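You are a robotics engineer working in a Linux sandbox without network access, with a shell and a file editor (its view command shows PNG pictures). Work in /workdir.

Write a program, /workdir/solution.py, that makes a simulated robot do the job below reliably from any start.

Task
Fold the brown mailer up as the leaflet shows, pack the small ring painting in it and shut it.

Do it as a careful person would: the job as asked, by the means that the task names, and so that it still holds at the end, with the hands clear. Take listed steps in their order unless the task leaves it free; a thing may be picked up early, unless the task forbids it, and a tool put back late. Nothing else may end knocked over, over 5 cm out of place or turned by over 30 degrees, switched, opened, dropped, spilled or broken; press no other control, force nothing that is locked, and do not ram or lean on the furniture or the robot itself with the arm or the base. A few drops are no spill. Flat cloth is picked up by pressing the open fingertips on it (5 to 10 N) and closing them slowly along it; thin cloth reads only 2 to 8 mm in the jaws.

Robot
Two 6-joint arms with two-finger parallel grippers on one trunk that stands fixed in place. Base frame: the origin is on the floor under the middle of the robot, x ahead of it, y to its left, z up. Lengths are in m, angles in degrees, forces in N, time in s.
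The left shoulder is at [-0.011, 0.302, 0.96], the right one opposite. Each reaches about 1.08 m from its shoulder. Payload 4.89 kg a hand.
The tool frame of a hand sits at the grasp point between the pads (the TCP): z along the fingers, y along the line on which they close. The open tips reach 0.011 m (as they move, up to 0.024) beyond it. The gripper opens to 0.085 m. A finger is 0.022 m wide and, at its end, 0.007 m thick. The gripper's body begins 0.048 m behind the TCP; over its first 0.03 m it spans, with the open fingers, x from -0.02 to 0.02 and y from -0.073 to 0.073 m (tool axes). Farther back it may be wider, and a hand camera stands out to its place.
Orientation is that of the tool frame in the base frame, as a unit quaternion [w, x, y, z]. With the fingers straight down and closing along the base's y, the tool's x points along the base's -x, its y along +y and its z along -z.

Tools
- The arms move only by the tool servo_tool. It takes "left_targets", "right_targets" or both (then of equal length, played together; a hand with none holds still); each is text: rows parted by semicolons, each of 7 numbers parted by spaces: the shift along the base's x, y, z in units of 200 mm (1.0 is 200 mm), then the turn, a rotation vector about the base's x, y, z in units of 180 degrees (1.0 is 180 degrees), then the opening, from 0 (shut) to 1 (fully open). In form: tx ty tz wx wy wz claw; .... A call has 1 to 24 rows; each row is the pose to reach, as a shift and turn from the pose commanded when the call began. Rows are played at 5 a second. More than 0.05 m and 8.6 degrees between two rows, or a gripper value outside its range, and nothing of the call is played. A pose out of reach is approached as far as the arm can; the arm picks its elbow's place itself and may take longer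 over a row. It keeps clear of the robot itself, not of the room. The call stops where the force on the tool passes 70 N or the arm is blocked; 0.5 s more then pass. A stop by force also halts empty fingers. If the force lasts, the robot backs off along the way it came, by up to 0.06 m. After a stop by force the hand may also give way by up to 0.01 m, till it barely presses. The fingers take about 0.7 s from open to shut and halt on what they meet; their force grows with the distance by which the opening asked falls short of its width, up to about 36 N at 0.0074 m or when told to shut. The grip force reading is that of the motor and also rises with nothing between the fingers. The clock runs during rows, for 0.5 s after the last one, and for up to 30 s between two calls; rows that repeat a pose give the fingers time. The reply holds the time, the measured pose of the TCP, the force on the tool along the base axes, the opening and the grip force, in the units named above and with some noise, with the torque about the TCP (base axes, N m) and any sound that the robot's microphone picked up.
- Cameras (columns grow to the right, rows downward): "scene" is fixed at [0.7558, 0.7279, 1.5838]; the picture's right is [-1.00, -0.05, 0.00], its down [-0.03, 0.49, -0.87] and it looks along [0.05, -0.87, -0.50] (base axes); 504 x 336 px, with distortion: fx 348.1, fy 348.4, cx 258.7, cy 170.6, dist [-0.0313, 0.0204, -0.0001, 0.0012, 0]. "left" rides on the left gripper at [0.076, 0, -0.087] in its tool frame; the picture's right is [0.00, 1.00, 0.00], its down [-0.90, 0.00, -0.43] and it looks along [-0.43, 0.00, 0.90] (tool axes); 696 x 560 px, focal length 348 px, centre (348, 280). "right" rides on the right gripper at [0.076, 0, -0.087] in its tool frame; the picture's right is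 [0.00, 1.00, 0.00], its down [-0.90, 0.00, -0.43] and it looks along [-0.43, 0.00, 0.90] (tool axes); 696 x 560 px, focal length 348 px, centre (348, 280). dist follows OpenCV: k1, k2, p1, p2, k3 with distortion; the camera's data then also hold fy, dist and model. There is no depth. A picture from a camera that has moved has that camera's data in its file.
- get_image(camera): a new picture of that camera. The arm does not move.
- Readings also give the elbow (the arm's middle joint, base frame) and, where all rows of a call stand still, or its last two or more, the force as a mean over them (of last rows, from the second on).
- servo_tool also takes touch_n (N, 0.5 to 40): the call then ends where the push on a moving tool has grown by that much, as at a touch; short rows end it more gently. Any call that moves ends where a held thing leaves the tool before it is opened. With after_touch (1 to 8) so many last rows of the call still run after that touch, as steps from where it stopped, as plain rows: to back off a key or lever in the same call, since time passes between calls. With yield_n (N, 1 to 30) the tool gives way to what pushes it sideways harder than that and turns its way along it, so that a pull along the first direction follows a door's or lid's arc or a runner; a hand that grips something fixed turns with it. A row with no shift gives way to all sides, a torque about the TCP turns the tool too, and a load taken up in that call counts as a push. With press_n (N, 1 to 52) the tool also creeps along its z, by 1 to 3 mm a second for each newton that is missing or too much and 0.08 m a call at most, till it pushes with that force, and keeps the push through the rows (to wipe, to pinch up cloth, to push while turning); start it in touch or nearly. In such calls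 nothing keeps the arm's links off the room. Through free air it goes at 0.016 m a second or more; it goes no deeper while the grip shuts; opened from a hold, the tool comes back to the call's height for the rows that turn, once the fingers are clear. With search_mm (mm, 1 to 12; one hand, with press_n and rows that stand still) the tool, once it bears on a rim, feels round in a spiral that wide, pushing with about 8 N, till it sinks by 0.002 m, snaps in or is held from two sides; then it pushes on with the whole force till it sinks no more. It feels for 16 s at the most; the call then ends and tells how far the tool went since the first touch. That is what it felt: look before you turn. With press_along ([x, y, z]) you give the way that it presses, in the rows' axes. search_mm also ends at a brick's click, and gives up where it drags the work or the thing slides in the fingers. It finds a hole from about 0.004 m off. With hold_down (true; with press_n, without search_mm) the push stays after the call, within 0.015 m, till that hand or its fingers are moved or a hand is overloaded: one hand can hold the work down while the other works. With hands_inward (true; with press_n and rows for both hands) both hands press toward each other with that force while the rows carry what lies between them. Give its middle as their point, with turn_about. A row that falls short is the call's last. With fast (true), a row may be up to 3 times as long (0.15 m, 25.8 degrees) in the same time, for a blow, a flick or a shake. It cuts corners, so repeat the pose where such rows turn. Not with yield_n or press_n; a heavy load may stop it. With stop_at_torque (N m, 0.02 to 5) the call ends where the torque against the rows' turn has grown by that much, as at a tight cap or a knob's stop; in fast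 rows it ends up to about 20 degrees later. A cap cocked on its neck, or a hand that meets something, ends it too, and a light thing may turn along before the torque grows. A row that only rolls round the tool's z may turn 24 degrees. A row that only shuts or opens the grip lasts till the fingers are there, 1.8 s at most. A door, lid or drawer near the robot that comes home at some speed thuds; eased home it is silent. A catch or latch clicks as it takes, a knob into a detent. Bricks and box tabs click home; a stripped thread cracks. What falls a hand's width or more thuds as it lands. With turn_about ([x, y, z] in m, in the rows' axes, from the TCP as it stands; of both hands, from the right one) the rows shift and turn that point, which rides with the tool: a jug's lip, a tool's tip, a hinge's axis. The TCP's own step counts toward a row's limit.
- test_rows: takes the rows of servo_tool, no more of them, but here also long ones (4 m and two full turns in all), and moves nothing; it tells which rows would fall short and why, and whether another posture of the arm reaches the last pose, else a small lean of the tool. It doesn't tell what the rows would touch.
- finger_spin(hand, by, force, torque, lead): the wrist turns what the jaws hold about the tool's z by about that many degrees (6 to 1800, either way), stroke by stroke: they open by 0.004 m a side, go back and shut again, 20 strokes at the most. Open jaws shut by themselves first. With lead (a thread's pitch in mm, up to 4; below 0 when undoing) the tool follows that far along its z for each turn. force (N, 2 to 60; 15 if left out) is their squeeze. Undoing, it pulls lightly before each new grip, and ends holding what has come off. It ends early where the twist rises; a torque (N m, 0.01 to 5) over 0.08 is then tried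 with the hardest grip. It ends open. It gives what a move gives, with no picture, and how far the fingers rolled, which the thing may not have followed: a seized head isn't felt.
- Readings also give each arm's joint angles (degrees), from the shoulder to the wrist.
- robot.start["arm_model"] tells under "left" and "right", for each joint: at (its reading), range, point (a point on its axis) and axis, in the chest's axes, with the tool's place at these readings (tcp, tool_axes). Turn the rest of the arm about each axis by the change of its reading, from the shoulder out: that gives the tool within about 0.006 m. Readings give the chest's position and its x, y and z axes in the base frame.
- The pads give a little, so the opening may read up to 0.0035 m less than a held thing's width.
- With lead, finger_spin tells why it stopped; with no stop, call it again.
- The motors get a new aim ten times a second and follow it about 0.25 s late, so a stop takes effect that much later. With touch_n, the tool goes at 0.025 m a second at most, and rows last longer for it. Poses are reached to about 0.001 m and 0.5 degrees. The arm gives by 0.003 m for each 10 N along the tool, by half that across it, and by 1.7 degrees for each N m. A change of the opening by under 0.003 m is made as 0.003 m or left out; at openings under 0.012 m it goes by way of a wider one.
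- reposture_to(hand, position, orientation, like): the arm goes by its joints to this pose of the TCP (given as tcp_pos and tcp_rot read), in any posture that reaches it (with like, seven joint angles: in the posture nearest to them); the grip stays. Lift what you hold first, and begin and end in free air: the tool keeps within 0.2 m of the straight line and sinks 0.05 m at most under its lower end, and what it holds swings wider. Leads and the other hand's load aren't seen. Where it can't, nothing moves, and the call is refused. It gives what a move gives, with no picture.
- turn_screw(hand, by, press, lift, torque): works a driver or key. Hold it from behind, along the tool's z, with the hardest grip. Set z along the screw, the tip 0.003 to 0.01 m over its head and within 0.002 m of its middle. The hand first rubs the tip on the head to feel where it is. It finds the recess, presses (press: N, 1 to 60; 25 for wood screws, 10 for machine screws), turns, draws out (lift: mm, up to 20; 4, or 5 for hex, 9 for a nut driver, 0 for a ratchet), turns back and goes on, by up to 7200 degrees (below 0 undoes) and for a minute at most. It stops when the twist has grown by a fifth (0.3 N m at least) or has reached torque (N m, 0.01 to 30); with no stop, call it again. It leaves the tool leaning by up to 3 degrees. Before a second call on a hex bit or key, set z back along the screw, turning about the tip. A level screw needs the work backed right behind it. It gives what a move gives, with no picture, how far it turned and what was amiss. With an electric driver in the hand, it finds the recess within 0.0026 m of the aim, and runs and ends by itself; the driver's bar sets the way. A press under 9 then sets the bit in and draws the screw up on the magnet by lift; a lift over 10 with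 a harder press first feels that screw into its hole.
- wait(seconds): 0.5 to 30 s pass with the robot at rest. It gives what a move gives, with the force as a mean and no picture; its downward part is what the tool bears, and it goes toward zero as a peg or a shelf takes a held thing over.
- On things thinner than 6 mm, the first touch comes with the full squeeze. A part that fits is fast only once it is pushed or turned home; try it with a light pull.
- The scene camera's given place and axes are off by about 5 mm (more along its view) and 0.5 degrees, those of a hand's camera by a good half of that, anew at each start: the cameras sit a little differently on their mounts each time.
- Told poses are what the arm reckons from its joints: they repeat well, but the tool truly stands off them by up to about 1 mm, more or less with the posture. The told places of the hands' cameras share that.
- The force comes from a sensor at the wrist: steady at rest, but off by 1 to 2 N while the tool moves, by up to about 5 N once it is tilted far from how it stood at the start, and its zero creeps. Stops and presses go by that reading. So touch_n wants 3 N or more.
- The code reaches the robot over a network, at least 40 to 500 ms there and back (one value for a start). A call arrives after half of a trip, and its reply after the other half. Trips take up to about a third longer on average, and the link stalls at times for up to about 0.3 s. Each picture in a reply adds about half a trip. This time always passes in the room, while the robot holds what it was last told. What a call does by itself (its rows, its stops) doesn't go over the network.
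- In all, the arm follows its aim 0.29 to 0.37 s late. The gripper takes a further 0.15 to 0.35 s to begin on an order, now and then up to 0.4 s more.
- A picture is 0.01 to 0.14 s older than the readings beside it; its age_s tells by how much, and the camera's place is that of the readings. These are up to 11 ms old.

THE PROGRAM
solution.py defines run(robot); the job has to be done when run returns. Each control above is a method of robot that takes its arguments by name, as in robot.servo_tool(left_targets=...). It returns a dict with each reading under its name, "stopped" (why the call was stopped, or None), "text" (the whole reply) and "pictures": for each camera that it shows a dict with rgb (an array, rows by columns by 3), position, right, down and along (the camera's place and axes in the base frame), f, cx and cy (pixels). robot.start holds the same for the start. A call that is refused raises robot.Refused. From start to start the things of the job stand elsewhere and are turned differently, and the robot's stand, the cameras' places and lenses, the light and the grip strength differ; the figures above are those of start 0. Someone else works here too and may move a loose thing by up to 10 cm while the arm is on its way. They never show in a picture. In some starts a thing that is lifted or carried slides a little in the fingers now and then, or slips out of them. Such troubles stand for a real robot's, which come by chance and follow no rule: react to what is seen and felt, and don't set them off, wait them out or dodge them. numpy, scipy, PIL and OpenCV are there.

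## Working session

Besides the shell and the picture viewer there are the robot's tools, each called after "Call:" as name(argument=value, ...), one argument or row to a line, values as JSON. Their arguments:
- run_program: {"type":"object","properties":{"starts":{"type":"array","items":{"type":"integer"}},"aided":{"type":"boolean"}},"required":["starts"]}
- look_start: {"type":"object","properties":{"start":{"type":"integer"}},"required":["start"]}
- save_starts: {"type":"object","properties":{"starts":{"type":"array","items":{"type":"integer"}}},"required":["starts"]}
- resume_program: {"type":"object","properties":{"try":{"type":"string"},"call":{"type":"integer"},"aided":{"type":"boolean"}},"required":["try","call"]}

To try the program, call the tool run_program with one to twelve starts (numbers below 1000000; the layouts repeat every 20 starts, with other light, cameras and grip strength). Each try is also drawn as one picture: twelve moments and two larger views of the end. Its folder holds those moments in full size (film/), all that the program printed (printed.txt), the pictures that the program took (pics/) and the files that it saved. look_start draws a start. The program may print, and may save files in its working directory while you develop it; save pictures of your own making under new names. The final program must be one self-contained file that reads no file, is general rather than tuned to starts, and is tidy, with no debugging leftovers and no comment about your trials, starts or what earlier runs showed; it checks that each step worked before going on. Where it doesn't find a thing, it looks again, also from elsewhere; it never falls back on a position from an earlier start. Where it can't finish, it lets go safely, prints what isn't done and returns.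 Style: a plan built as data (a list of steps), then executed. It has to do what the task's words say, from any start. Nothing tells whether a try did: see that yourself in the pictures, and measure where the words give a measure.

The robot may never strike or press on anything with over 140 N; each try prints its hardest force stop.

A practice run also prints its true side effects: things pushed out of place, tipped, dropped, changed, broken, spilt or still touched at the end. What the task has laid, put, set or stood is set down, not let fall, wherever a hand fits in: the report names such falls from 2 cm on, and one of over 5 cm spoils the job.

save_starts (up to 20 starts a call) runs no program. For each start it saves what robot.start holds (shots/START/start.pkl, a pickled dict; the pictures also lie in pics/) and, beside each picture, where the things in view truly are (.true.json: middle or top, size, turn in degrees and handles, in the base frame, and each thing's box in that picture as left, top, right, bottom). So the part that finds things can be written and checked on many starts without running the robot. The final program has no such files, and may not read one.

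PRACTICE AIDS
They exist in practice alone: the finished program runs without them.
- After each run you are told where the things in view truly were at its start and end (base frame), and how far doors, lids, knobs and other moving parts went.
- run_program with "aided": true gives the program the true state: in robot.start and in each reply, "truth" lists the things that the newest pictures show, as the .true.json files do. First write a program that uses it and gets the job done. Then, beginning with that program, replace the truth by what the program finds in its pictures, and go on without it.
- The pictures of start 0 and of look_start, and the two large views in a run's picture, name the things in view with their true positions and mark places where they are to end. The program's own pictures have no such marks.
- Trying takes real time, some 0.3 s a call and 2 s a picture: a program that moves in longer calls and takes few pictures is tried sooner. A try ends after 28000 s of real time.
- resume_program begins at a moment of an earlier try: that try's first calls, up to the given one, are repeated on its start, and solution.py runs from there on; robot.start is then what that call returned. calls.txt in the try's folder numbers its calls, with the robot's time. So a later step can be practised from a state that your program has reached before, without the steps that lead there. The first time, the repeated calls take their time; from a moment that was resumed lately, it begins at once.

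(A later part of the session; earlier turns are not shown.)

Call:
resume_program(
  try="055_start2",
  call=242,
  aided=true,
)

```text
start 2: the program ran to its end; ended at 506 s after 19 calls; force stops 0; side effects: none; picture: runs/058_start2/film.png
truly, at the start (base frame, m): brown mailer middle [0.745, -0.301, 0.913], turned -132.0 degrees; small ring painting middle [0.99, -0.064, 0.967], turned -8.0 degrees; brown mailer inside top [0.748, -0.304, 0.914], turned -132.0 degrees; brown mailer right front ear middle [0.602, -0.329, 0.913], turned to -0.0 degrees (shut 90.0, open 0.0); brown mailer right inner wall middle [0.625, -0.434, 0.913], turned to 0.0 degrees (shut 90.0, open 0.0); brown mailer right wall top middle [0.645, -0.412, 0.913], turned to -0.0 degrees (shut 90.0, open 0.0); brown mailer right outer wall middle [0.665, -0.39, 0.913], turned to -0.0 degrees (shut 90.0, open 0.0)
truly, at the end (base frame, m): brown mailer middle [0.635, -0.271, 0.912], turned -76.0 degrees; brown mailer lid middle [0.635, -0.271, 0.963], turned to 90.8 degrees (shut 90.0, open 0.0); brown mailer front wall middle [0.575, -0.286, 0.939], turned to 89.1 degrees (shut 90.0, open 0.0); brown mailer tuck flap middle [0.578, -0.285, 0.938], turned to 88.7 degrees (shut 90.0, open 0.0); brown mailer left wall top middle [0.613, -0.184, 0.965], turned to 94.1 degrees (shut 90.0, open 0.0); brown mailer left front ear middle [0.58, -0.192, 0.938], turned to 89.5 degrees (shut 90.0, open 0.0); brown mailer right wall top middle [0.657, -0.359, 0.966], turned to 88.9 degrees (shut 90.0, open 0.0); brown mailer left outer wall middle [0.612, -0.18, 0.939], turned to 89.5 degrees (shut 90.0, open 0.0); brown mailer right lid wing middle [0.654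, -0.351, 0.944], turned to 88.8 degrees (shut 90.0, open 0.0); brown mailer left lid wing middle [0.614, -0.191, 0.944], turned to 88.8 degrees (shut 90.0, open 0.0); brown mailer right front ear middle [0.623, -0.367, 0.938], turned to 89.5 degrees (shut 90.0, open 0.0); brown mailer left inner wall middle [0.614, -0.187, 0.939], turned to 85.1 degrees (shut 90.0, open 0.0); brown mailer right inner wall middle [0.656, -0.355, 0.94], turned to 90.3 degrees (shut 90.0, open 0.0); brown mailer right outer wall middle [0.658, -0.362, 0.939], turned to 89.5 degrees (shut 90.0, open 0.0); brown mailer back wall middle [0.694, -0.257, 0.939], turned to 91.4 degrees (shut 90.0, open 0.0); side cupboard drawer middle [0.6, -0.513, 0.753], slid to 0.0 (shut 0.0, open 0.4)
truly, parts that move: brown mailer right front ear turns from 90 (shut) to 0 (open) degrees: -0 at the start, -0 to 89.5 on the way, 89.5 at the end; brown mailer right inner wall turns from 90 (shut) to 0 (open) degrees: 0 at the start, 0 to 90.3 on the way, 90.3 at the end; brown mailer right wall top turns from 90 (shut) to 0 (open) degrees: -0 at the start, -0 to 88.9 on the way, 88.9 at the end; brown mailer right outer wall turns from 90 (shut) to 0 (open) degrees: -0 at the start, -0 to 89.5 on the way, 89.5 at the end; brown mailer tuck flap turns from 90 (shut) to 0 (open) degrees: 54.5 at the start, 54.5 to 122.5 on the way, 88.7 at the end; brown mailer left wall top turns from 90 (shut) to 0 (open) degrees: 94.1 at the start, 94.1 to 94.1 on the way, 94.1 at the end; brown mailer left front ear turns from 90 (shut) to 0 (open) degrees: 89.5 at the start, 89.5 to 89.5 on the way, 89.5 at the end; brown mailer left outer wall turns from 90 (shut) to 0 (open) degrees: 89.5 at the start, 89.5 to 89.5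 on the way, 89.5 at the end
9.9 F [1.6 0.1 0.2] L lid wing 83, R lid wing 84, tuck flap 54 ([0.638, -0.271, 0.912], -76.0, 0)  
roof       t478 r tip [  0.   37.1 162.9] w69.9 F [2.4 1.2 0.6] L lid wing 83, lid 11, R lid wing 84, tuck flap 62 ([0.638, -0.271, 0.913], -76.0, 0)  
roof       t480 r tip [  0.1  12.6 144.7] w62.5 F [3.  1.3 1.5] L lid wing 83, lid 19, R lid wing 84, tuck flap 74 ([0.638, -0.271, 0.912], -76.0, 0)  
roof       t482 r tip [  0.1  10.3 139.2] w57.3 F [ 3.  -0.   3.2] L lid wing 83, lid 20, R lid wing 84, tuck flap 88 ([0.638, -0.271, 0.912], -76.0, 0)  
roof       t483 r tip [ -0.2  10.2 135.9] w48.8 F [ 2.8 -0.9  3.6] L lid wing 83, lid 21, R lid wing 84, tuck flap 102 ([0.637, -0.271, 0.912], -76.0, 0)  
roof       t485 r tip [ -0.1  11.4 132.3] w43.3 F [ 2.8 -1.5  4.4] L lid wing 83, lid 22, R lid wing 84, tuck flap 116 ([0.637, -0.271, 0.912], -76.0, 0)  
roof       t488 r tip [ -0.  -10.3 111.6] w42.9 F [ 1.6 -1.2  3.2] L lid wing 85, lid 39, R lid wing 85, tuck flap 122 ([0.635, -0.271, 0.912], -76.0, 0)  
roof       t490 r tip [ -0.  -25.3  84. ] w43.3 F [-0.9 -1.3  3.7] L lid wing 88, lid 59, R lid wing 88, tuck flap 122 ([0.635, -0.271, 0.912], -76.0, 0)  
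roof       t491 r tip [  0.1 -28.9  65.1] w43.7 F [-1.  -1.   2.7] L lid wing 88, lid 73, R lid wing 88, tuck flap 120 ([0.637, -0.271, 0.912], -76.0, 0)  
roof       t493 r tip [  0.2 -36.4  70.6] w54.4 F [ 0.5 -0.4  2.6] L lid wing 88, lid 73, R lid wing 88, tuck flap 101 ([0.637, -0.271, 0.912], -76.0, 0)  
roof       t495 r tip [ -0.3 -45.2  72.7] w70.3 F [ 0.7 -0.4 -0.1] L lid wing 88, lid 75, R lid wing 88, tuck flap 100 ([0.635, -0.271, 0.912], -76.0, 0)  
touch      t496 r tip [ -0.1 -46.3  54.4] w71.0 F [ 0.7 -0.6  3.5] L lid wing 89, lid 89, R lid wing 89, tuck flap 90 ([0.635, -0.271, 0.912], -76.0, 0)  
press      t499 r tip [  0.  -44.5  50.8] w73.6 F [0.9 2.1 9.8] L lid wing 89, lid 91, R lid wing 89, tuck flap 89 ([0.635, -0.271, 0.912], -76.0, 0)  
up         t500 r tip [ -0.1 -47.1  52.8] w70.7 F [ 0.9 -1.4  1.8] L lid wing 89, lid 91, R lid wing 89, tuck flap 89 ([0.635, -0.271, 0.912], -76.0, 0)  
up         t502 r tip [ -0.  -47.  111.9] w70.3 F [ 1.  -0.6 -0.6] L lid wing 89, lid 91, R lid wing 89, tuck flap 89 ([0.635, -0.271, 0.912], -76.0, 0)  
box [74.2 93.8  0. ] rel 59.5 L lid wing 89, lid 91, R lid wing 89, tuck flap 89 ([0.635, -0.271, 0.912], -76.0, 0)
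box [74.2 93.8  0. ] rel 59.5 L lid wing 89, lid 91, R lid wing 89, tuck flap 89 ([0.635, -0.271, 0.912], -76.0, 0)
```

View /workdir/runs/058_start2/film.png

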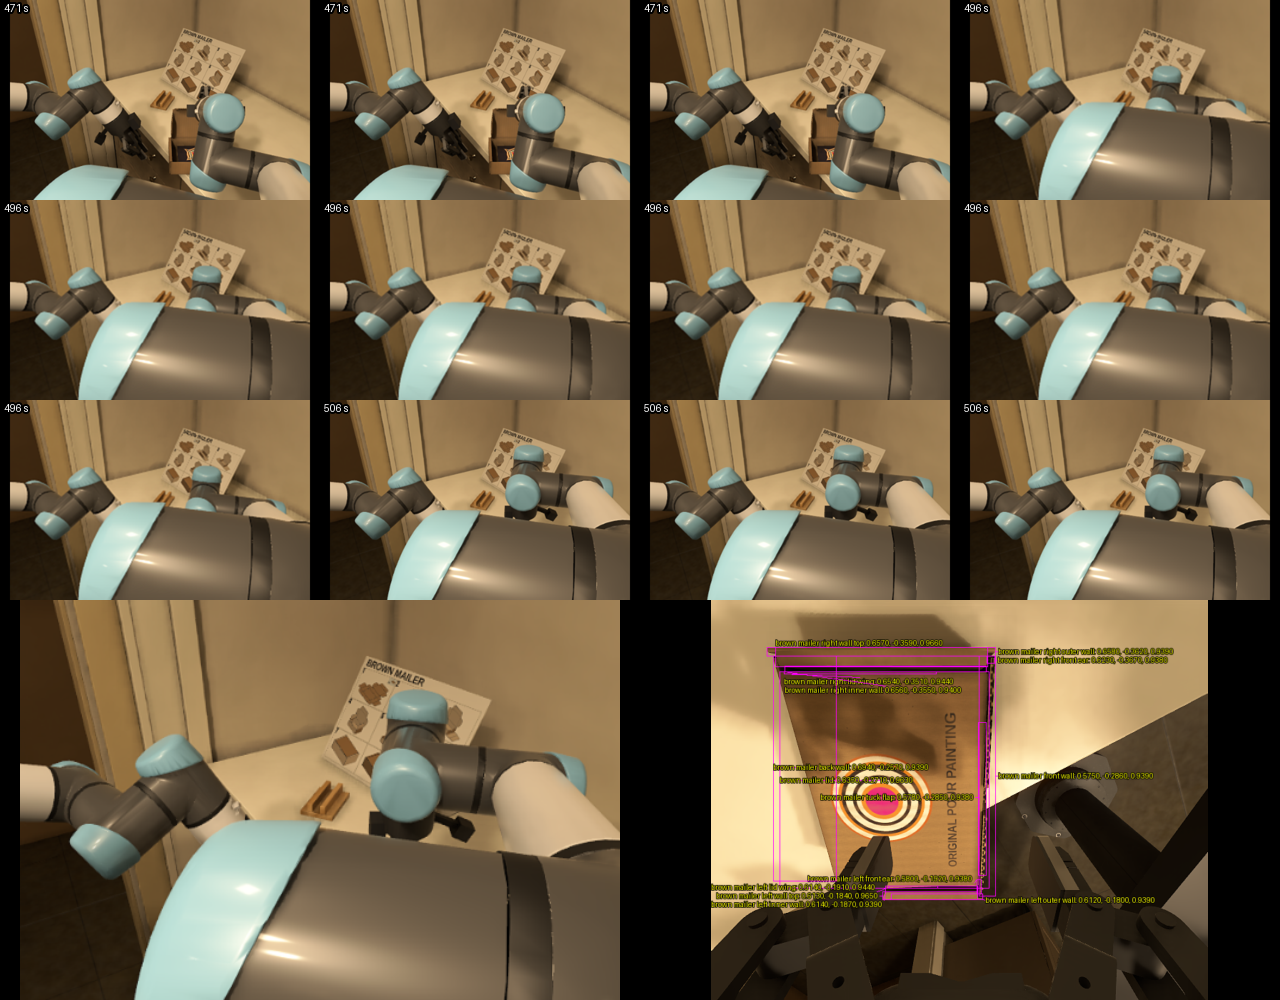

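```bash
cd /workdir && cat runs/058_start2/calls.txt | tail -25; cat exp/e13.py exp/e14.py; cat exp/t4.py exp/plan2.py | head -120
```

```text
237 464.8 s servo_tool
238 466.1 s servo_tool
239 468.2 s servo_tool
240 469.6 s servo_tool
241 471.1 s servo_tool
242 471.3 s get_image
243 471.7 s get_image
244 476.4 s servo_tool
245 478.4 s servo_tool
246 480.1 s servo_tool
247 482.0 s servo_tool
248 483.3 s servo_tool
249 485.4 s servo_tool
250 488.0 s servo_tool
251 489.9 s servo_tool
252 491.4 s servo_tool
253 493.1 s servo_tool
254 494.7 s servo_tool
255 496.4 s servo_tool
256 499.0 s servo_tool
257 500.2 s servo_tool
258 501.5 s servo_tool
259 505.2 s wait
260 505.5 s get_image
261 505.8 s get_image
def run(robot):
    w=setup(robot,2); E=w.E; L=w.L; side=1
    box=seebox(w)
    L.move(opened(moved(L.pose,-0.08*E.v),0))
    hold_base(w,box,side)
    seebox(w,'right')
    fold_ear(w,box,side,1)
    fold_ear(w,box,side,-1)
    box=seebox(w,'right'); seebox(w,'left')
    S=lambda *a,**k: side_pose(box,side,*a,**k)
    def arc(a,r=40,pitch=None):
        pitch=-8+8*min(a,60)/60; n=np.array([sind(a),-cosd(a)]); f=np.array([-cosd(pitch),-sind(pitch)]); b=np.array([-sind(pitch),cosd(pitch)])
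        c=np.array([93.2,1.5])+r*np.array([cosd(a),sind(a)])+n*(1.5+7*abs(n@b))
        return S(c[0],c[1],pitch,0)
    P=[arc(a) for a in np.linspace(0,90,10)]
    roll=[S(95,38,0,o) for o in (15,30,45)]+[S(95,38,p,45) for p in np.linspace(0,90,13)[1:]]
    L.travel(S(235,25,0,0),then=P+roll,after=[S(225,-15,0,0),S(215,-30,-5,0),S(135,-25,-8,0)]); say(L,'under',box)
    L.move(*P); say(L,'outer',box); seebox(w,'right')
    L.move(*roll[:3]); say(L,'open',box)
    L.move(*roll[3:9]); say(L,'half',box); seebox(w,'right')
    L.move(*roll[9:]); say(L,'vertical',box); seebox(w,'right')
    L.move(S(95,16,90,45),shift=0.008); say(L,'down',box); seebox(w,'right')
    L.move(*[S(95,16,90,o) for o in (40,35,30,25)]); say(L,'closing',box); seebox(w,'right')
    L.move(*[S(95,16,90,o) for o in (21,17,13)]); say(L,'closing',box); seebox(w,'right')
    L.move(*[S(95,16,90,o) for o in (9,9,9)]); say(L,'closed',box); seebox(w,'right')
    L.grip(30); say(L,'opened',box); L.rise(70); seebox(w,'right')
def run(robot):
    w=setup(robot,2); E=w.E; L=w.L; side=1; end=-1
    L.pose=opened(L.pose,0)
    box=seebox(w)
    goal=Frame(E.at(0,86),E.yaw-90)
    L.move(ear_pose(goal,side,end,0,lift=0.7)); box=goal
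    def over(top,hold,frm):
        L.move(*[ear_pose(box,side,end,a,lift=1.5*sind(min(a,90))) for a in np.linspace(frm,top,int((top-frm)/7)+2)[1:]]); say(L,'top %d'%top,box)
        for t in hold: robot.wait(seconds=t)
        L.move(*[ear_pose(box,side,end,a,lift=1.0) for a in np.linspace(top,88,10)[1:]])
        L.grip(30); say(L,'rest',box); L.grip(0)
    over(133,[5],0)
    over(133,[30],88)
    over(133,[1],88)
    over(142,[10],88)
    over(150,[10],88); seebox(w)
    over(157,[10],88); seebox(w)
    L.grip(30)
from lib import *
PT={0:(1.008,-0.072,85),1:(.91,-.098,79),2:(.99,-.064,-8),3:(.948,-.052,179),4:(.978,-.018,58),5:(.903,-.056,82),6:(.979,-.019,51),7:(.918,-.03,159),8:(1.005,-.013,19),9:(.812,.344,3),10:(1.006,-.042,59),11:(1.012,-.063,-55),12:(.89,-.107,119),13:(1.049,-.051,98),14:(.951,-.121,147),15:(.953,-.108,22),16:(.969,-.001,99),17:(.999,.021,37),18:(.917,-.093,31),19:(.946,-.097,-18)}
if __name__=='__main__':
  for k,(x,y,yaw) in PT.items():
    w=fake(k); s='%2d E%s'%(k,w.E.to_local([x,y,0.911])[:2].round(0))
    for h in (w.L,w.R):
        d=np.array([x,y,0])-h.arm.base*[1,1,0]
        s+='  %s base %s d %.0f  ang(yaw axis) %.0f'%(h.name[0],h.arm.base.round(2),np.linalg.norm(d)/MM,abs(wrap(2*(bearing(d)-yaw)))/2)
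    print(s)
  print(w.L.arm.points,w.L.arm.axes)
from lib import *
w=fake(2); E=w.E; L=w.L; R=w.R; side=1
box=Frame(E.at(2,98),E.yaw-90.4)
L.travel(ear_pose(box,side,1,82,25,back=60)); L.move(opened(moved(L.pose,-0.08*E.v),0))
hold_base(w,box,side)
P=[ear_push_pose(box,side,1,a) for a in np.linspace(0,145,14)]
s=ear_push_pose(box,side,1,0,off=16)
explain(L,densify(L.pose,[moved(s,box.u*0.06),s]+P),every=2)
```

```bash
cd /workdir && for r in 016 017 018 019 020 021; do echo "== $r"; awk '/^def run/{p=1} p' runs/${r}_start2/solution.py | head -30; done; cat runs/021_start2/calls.txt | head -30; cat exp/e10.py exp/e11.py exp/e12.py; cat exp/plan1.py
```

```text
== 016
def run(robot):
    w=setup(robot,2); E=w.E; L=w.L
    box=seebox(w); side=1
    C=box.at(0,58); d=wrap(E.yaw-90-box.yaw)
    goal=Frame(E.at(40,97),box.yaw+d)
    fr=[Frame(C+t*(goal.at(0,58)-C),box.yaw+t*d).shifted(0,-58) for t in np.linspace(0,1,16)]
    P=[ear_pose(f,side,-1,skew=45,lift=0.7) for f in fr]
    L.travel(ear_pose(box,side,-1,0,40,back=70,skew=45),then=P,after=[ear_pose(box,side,-1,0,40,skew=45)]); say(L,'at ear',box)
    seebox(w,'left')
    L.grip(0); say(L,'pinched',box)
    L.move(*P,shift=0.02); say(L,'turned',goal)
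    L.grip(25)
    box=seebox(w)
    L.move(ear_pose(box,side,-1,0,25)); L.grip(0); say(L,'pinched',box)
    fold_wall(w,box,side,-1)
    box=seebox(w)
    P=[ear_pose(box,side,1,a) for a in range(0,135,7)]
    L.travel(ear_pose(box,side,1,0,40,back=90),before=[moved(L.pose,-0.08*E.v)],then=P,after=[ear_pose(box,side,1,0,40)]); say(L,'at ear',box)
    L.grip(0); say(L,'pinched',box)
    fold_wall(w,box,side,1)
    box=seebox(w); seebox(w,'left')
== 017
def run(robot):
    w=setup(robot,2); E=w.E; L=w.L
    box=seebox(w); side=1
    mid=Frame(E.at(60,90),box.yaw-52).shifted(0,-58)
    P=[pinch_pose(f,(45,-88),-75,1,lift=0.7) for f in about_centroid(box,mid,9)]
    L.travel(pinch_pose(box,(45,-88),-75,1,40,70),then=P,after=[pinch_pose(box,(45,-88),-75,1,40)]); say(L,'at wall',box)
    L.grip(0); say(L,'pinched',box)
    L.move(*P,shift=0.02); say(L,'turned',mid)
    L.grip(30); L.move(pinch_pose(mid,(45,-88),-75,1,40,70))
    box=seebox(w)
    goal=Frame(E.at(0,97),box.yaw+wrap(E.yaw-90-box.yaw))
    P=[ear_pose(f,side,-1,lift=0.7) for f in about_centroid(box,goal,9)]
    L.travel(ear_pose(box,side,-1,0,40,back=70),then=P,after=[ear_pose(box,side,-1,0,40)]); say(L,'at ear',box)
    L.grip(0); say(L,'pinched',box)
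    L.move(*P,shift=0.02); say(L,'turned',goal)
    fold_wall(w,goal,side,-1)
    box=seebox(w)
    P=[ear_pose(box,side,1,a) for a in range(0,135,7)]
    L.travel(ear_pose(box,side,1,0,40,back=70),before=[moved(L.pose,-0.08*E.v)],then=P,after=[ear_pose(box,side,1,0,40)]); say(L,'at ear',box)
    L.grip(0); say(L,'pinched',box)
    fold_wall(w,box,side,1)
    box=seebox(w); seebox(w,'left')
== 018
def run(robot):
    w=setup(robot,2); E=w.E; L=w.L; side=1
    box=seebox(w)
    L.move(opened(moved(L.pose,-0.08*E.v),0))
    hold_base(w,box,side)
    seebox(w,'right')
    fold_ear(w,box,side,1)
    fold_ear(w,box,side,-1)
    box=seebox(w,'right'); seebox(w,'left')
    S=lambda *a,**k: side_pose(box,side,*a,**k)
    def arc(a,r=40,pitch=None):
        pitch=-20+20*min(a,60)/60; n=np.array([sind(a),-cosd(a)]); f=np.array([-cosd(pitch),-sind(pitch)]); b=np.array([-sind(pitch),cosd(pitch)])
        c=np.array([93.2,1.5])+r*np.array([cosd(a),sind(a)])+n*(1.5+7*abs(n@b))
        return S(c[0],c[1],pitch,0)
    P=[arc(a) for a in np.linspace(0,90,10)]
    roll=[S(95,38,0,o) for o in (15,30,45)]+[S(95,38,p,45) for p in np.linspace(0,90,13)[1:]]
    L.travel(S(235,-60,-20,0),then=[S(135,-30,-20,0)]+P+roll,after=[S(135,-35,-20,0)]); say(L,'under',box)
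    L.move(*P); say(L,'outer',box); seebox(w,'right')
    L.move(*roll[:3]); say(L,'open',box)
    L.move(*roll[3:9]); say(L,'half',box); seebox(w,'right')
    L.move(*roll[9:]); say(L,'vertical',box); seebox(w,'right')
    L.move(S(95,16,90,45),shift=0.008); say(L,'down',box); seebox(w,'right')
    L.move(*[S(95,16,90,o) for o in (40,35,30,25)]); say(L,'closing',box); seebox(w,'right')
    L.move(*[S(95,16,90,o) for o in (21,17,13)]); say(L,'closing',box); seebox(w,'right')
    L.move(*[S(95,16,90,o) for o in (9,9,9)]); say(L,'closed',box); seebox(w,'right')
    L.grip(30); say(L,'opened',box); L.rise(70); seebox(w,'right')
== 019
def run(robot):
    w=setup(robot,2); E=w.E; L=w.L; side=1
    box=seebox(w)
    L.move(opened(moved(L.pose,-0.08*E.v),0))
    hold_base(w,box,side)
    seebox(w,'right')
    fold_ear(w,box,side,1)
    fold_ear(w,box,side,-1)
    box=seebox(w,'right'); seebox(w,'left')
    S=lambda *a,**k: side_pose(box,side,*a,**k)
    def arc(a,r=40,pitch=None):
        pitch=-8+8*min(a,60)/60; n=np.array([sind(a),-cosd(a)]); f=np.array([-cosd(pitch),-sind(pitch)]); b=np.array([-sind(pitch),cosd(pitch)])
        c=np.array([93.2,1.5])+r*np.array([cosd(a),sind(a)])+n*(1.5+7*abs(n@b))
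        return S(c[0],c[1],pitch,0)
    P=[arc(a) for a in np.linspace(0,90,10)]
    roll=[S(95,38,0,o) for o in (15,30,45)]+[S(95,38,p,45) for p in np.linspace(0,90,13)[1:]]
    L.travel(S(235,25,0,0),then=P+roll,after=[S(225,-15,0,0),S(215,-30,-5,0),S(135,-25,-8,0)]); say(L,'under',box)
    L.move(*P); say(L,'outer',box); seebox(w,'right')
    L.move(*roll[:3]); say(L,'open',box)
    L.move(*roll[3:9]); say(L,'half',box); seebox(w,'right')
    L.move(*roll[9:]); say(L,'vertical',box); seebox(w,'right')
    L.move(S(95,16,90,45),shift=0.008); say(L,'down',box); seebox(w,'right')
    L.move(*[S(95,16,90,o) for o in (40,35,30,25)]); say(L,'closing',box); seebox(w,'right')
    L.move(*[S(95,16,90,o) for o in (21,17,13)]); say(L,'closing',box); seebox(w,'right')
    L.move(*[S(95,16,90,o) for o in (9,9,9)]); say(L,'closed',box); seebox(w,'right')
    L.grip(30); say(L,'opened',box); L.rise(70); seebox(w,'right')
== 020
def run(robot):
    w=setup(robot,2); E=w.E; L=w.L; side=1; end=-1
    L.pose=opened(L.pose,0)
    box=seebox(w)
    goal=Frame(E.at(0,86),E.yaw-90)
    L.move(ear_pose(goal,side,end,0,lift=0.7)); box=goal
    def over(top,hold,frm):
        L.move(*[ear_pose(box,side,end,a,lift=1.5*sind(min(a,90))) for a in np.linspace(frm,top,int((top-frm)/7)+2)[1:]]); say(L,'top %d'%top,box)
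        for t in hold: robot.wait(seconds=t)
        L.move(*[ear_pose(box,side,end,a,lift=1.0) for a in np.linspace(top,88,10)[1:]])
        L.grip(30); say(L,'rest',box); L.grip(0)
    over(133,[5],0)
    over(133,[30],88)
    over(133,[1],88)
    over(142,[10],88)
    over(150,[10],88); seebox(w)
    over(157,[10],88); seebox(w)
    L.grip(30)
== 021
def run(robot):
    w=setup(robot,2); E=w.E; L=w.L; side=1
    L.pose=opened(L.pose,0)
    goal=Frame(E.at(0,91),E.yaw-90); seebox(w)
    L.move(ear_pose(goal,side,-1,0,lift=0.7))
    fold_wall(w,goal,side,-1)
    box=seebox(w)
    P=[ear_pose(box,side,1,a) for a in range(0,135,7)]
    L.travel(ear_pose(box,side,1,0,40,back=70),before=[moved(L.pose,-0.08*E.v)],then=P,after=[ear_pose(box,side,1,0,40)]); say(L,'at ear',box)
    L.grip(0); say(L,'pinched',box)
    fold_wall(w,box,side,1)
    box=seebox(w)
    L.move(opened(moved(L.pose,-0.08*E.v),0))
    hold_base(w,box,side)
    fold_ear(w,box,side,1)
    fold_ear(w,box,side,-1)
    box=seebox(w,'left')
    wall_push(w,box,side,-1); wall_push(w,box,side,1)
    roll_side(w,box,side)
1 0.2 s get_image
2 5.0 s servo_tool
3 6.6 s servo_tool
4 8.2 s servo_tool
5 12.8 s servo_tool
6 14.5 s servo_tool
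7 15.6 s servo_tool
8 16.7 s servo_tool
9 18.3 s servo_tool
10 20.1 s servo_tool
11 20.4 s get_image
12 24.6 s servo_tool
13 26.9 s servo_tool
14 29.6 s servo_tool
15 31.7 s servo_tool
16 33.0 s servo_tool
17 33.3 s get_image
18 36.0 s servo_tool
19 38.0 s servo_tool
20 40.8 s servo_tool
21 41.0 s get_image
22 42.2 s servo_tool
23 47.1 s servo_tool
24 52.9 s wait
25 55.4 s servo_tool
26 57.3 s servo_tool
27 58.8 s servo_tool
28 59.1 s get_image
29 63.5 s servo_tool
30 65.8 s servo_tool
def run(robot):
    w=setup(robot,2); E=w.E
    box=seebox(w)
    C=E.at(100,135)
    d=wrap(E.yaw+180-box.yaw)
    st=[Frame(C,box.yaw).shifted(0,-58),Frame(C,box.yaw+d).shifted(0,-58),Frame(E.at(80,81.5),box.yaw+d)]
    carry(w,w.R,box,st)
    seebox(w); seebox(w,'right')
def run(robot):
    w=setup(robot,2); E=w.E; h=w.R
    box=seebox(w,'right')
    h.pose=opened(h.pose,70); h.rise(40)
    ax=tool_axes(-UP,-box.v)
    h.travel(tip_pose(box.at(0,20,50),ax,85),after=[tip_pose(box.at(0,20,9),ax,85)])
    h.touch(tip_pose(box.at(0,20,-3),ax,85),4); say(h,'card',box)
    def go(tag,du,dv,step,press):
        b=truebox(h.reply); p0=h.measured(0)[0]
        h.play([h.pose]*4,press_n=press,press_along=[0,0,-1],hold_down=True)
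        h.play(densify(h.pose,[moved(h.pose,MM*(du*E.u+dv*E.v))],step),press_n=press,press_along=[0,0,-1],hold_down=True); say(h,tag,truebox(h.reply))
        print('    hand',((h.measured(0)[0]-p0)@E.axes*1000).round(1),'box',((truebox(h.reply).origin-b.origin)@E.axes*1000).round(1))
    for press in (8,20,35):
        go('slow %d'%press,0,-60,0.005,press)
        go('mid %d'%press,0,60,0.012,press)
        go('fast %d'%press,60,0,0.03,press)
        go('mid %d'%press,-60,0,0.012,press)
def run(robot):
    w=setup(robot,2); E=w.E; L=w.L
    box=seebox(w); side=1
    mid=Frame(E.at(60,90),box.yaw-52).shifted(0,-58)
    P=[pinch_pose(f,(45,-88),-75,1,lift=0.7) for f in about_centroid(box,mid,9)]
    L.travel(pinch_pose(box,(45,-88),-75,1,40,70),then=P,after=[pinch_pose(box,(45,-88),-75,1,40)]); say(L,'at wall',box)
    L.grip(0); say(L,'pinched',box)
    L.move(*P,shift=0.02); say(L,'turned',mid)
    L.grip(30); L.move(pinch_pose(mid,(45,-88),-75,1,40,70))
    box=seebox(w)
    goal=Frame(E.at(0,97),box.yaw+wrap(E.yaw-90-box.yaw))
    P=[ear_pose(f,side,-1,lift=0.7) for f in about_centroid(box,goal,9)]
    L.travel(ear_pose(box,side,-1,0,40,back=70),then=P,after=[ear_pose(box,side,-1,0,40)]); say(L,'at ear',box)
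    L.grip(0); say(L,'pinched',box)
    L.move(*P,shift=0.02); say(L,'turned',goal)
    fold_wall(w,goal,side,-1)
    box=seebox(w)
    P=[ear_pose(box,side,1,a) for a in range(0,135,7)]
    L.travel(ear_pose(box,side,1,0,40,back=70),before=[moved(L.pose,-0.08*E.v)],then=P,after=[ear_pose(box,side,1,0,40)]); say(L,'at ear',box)
    L.grip(0); say(L,'pinched',box)
    fold_wall(w,box,side,1)
    box=seebox(w); seebox(w,'left')
from lib import *
k=2
S=startdata(k); E=trueedge(k)
for n in ('left','right'):
    a=Arm(S['arm_model'][n],np.array(S['chest position']))
    print(n,a.zero,a.range.tolist()); print(E.to_local(a.points).round(0))
```

```bash
cd /workdir && ls shots/0 shots/0/pics && python3 - <<'EOF'
import cv2,glob,numpy as np
for cam in ('scene','right','left'):
    ims=[]
    for k in range(20):
        f=glob.glob(f'shots/{k}/pics/*{cam}.png')[0]; im=cv2.imread(f); im=cv2.resize(im,(400,int(400*im.shape[0]/im.shape[1])),interpolation=cv2.INTER_AREA); cv2.putText(im,str(k),(5,25),0,0.8,(0,255,0),2); ims.append(im)
    cv2.imwrite(f'v/all_{cam}.png',np.vstack([np.hstack(ims[i*5:i*5+5]) for i in range(4)]))
EOF
```

```text
shots/0:
pics
start.pkl

shots/0/pics:
000_left.json
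000_left.png
000_left.true.json
000_right.json
000_right.png
000_right.true.json
000_scene.json
000_scene.png
000_scene.true.json
```

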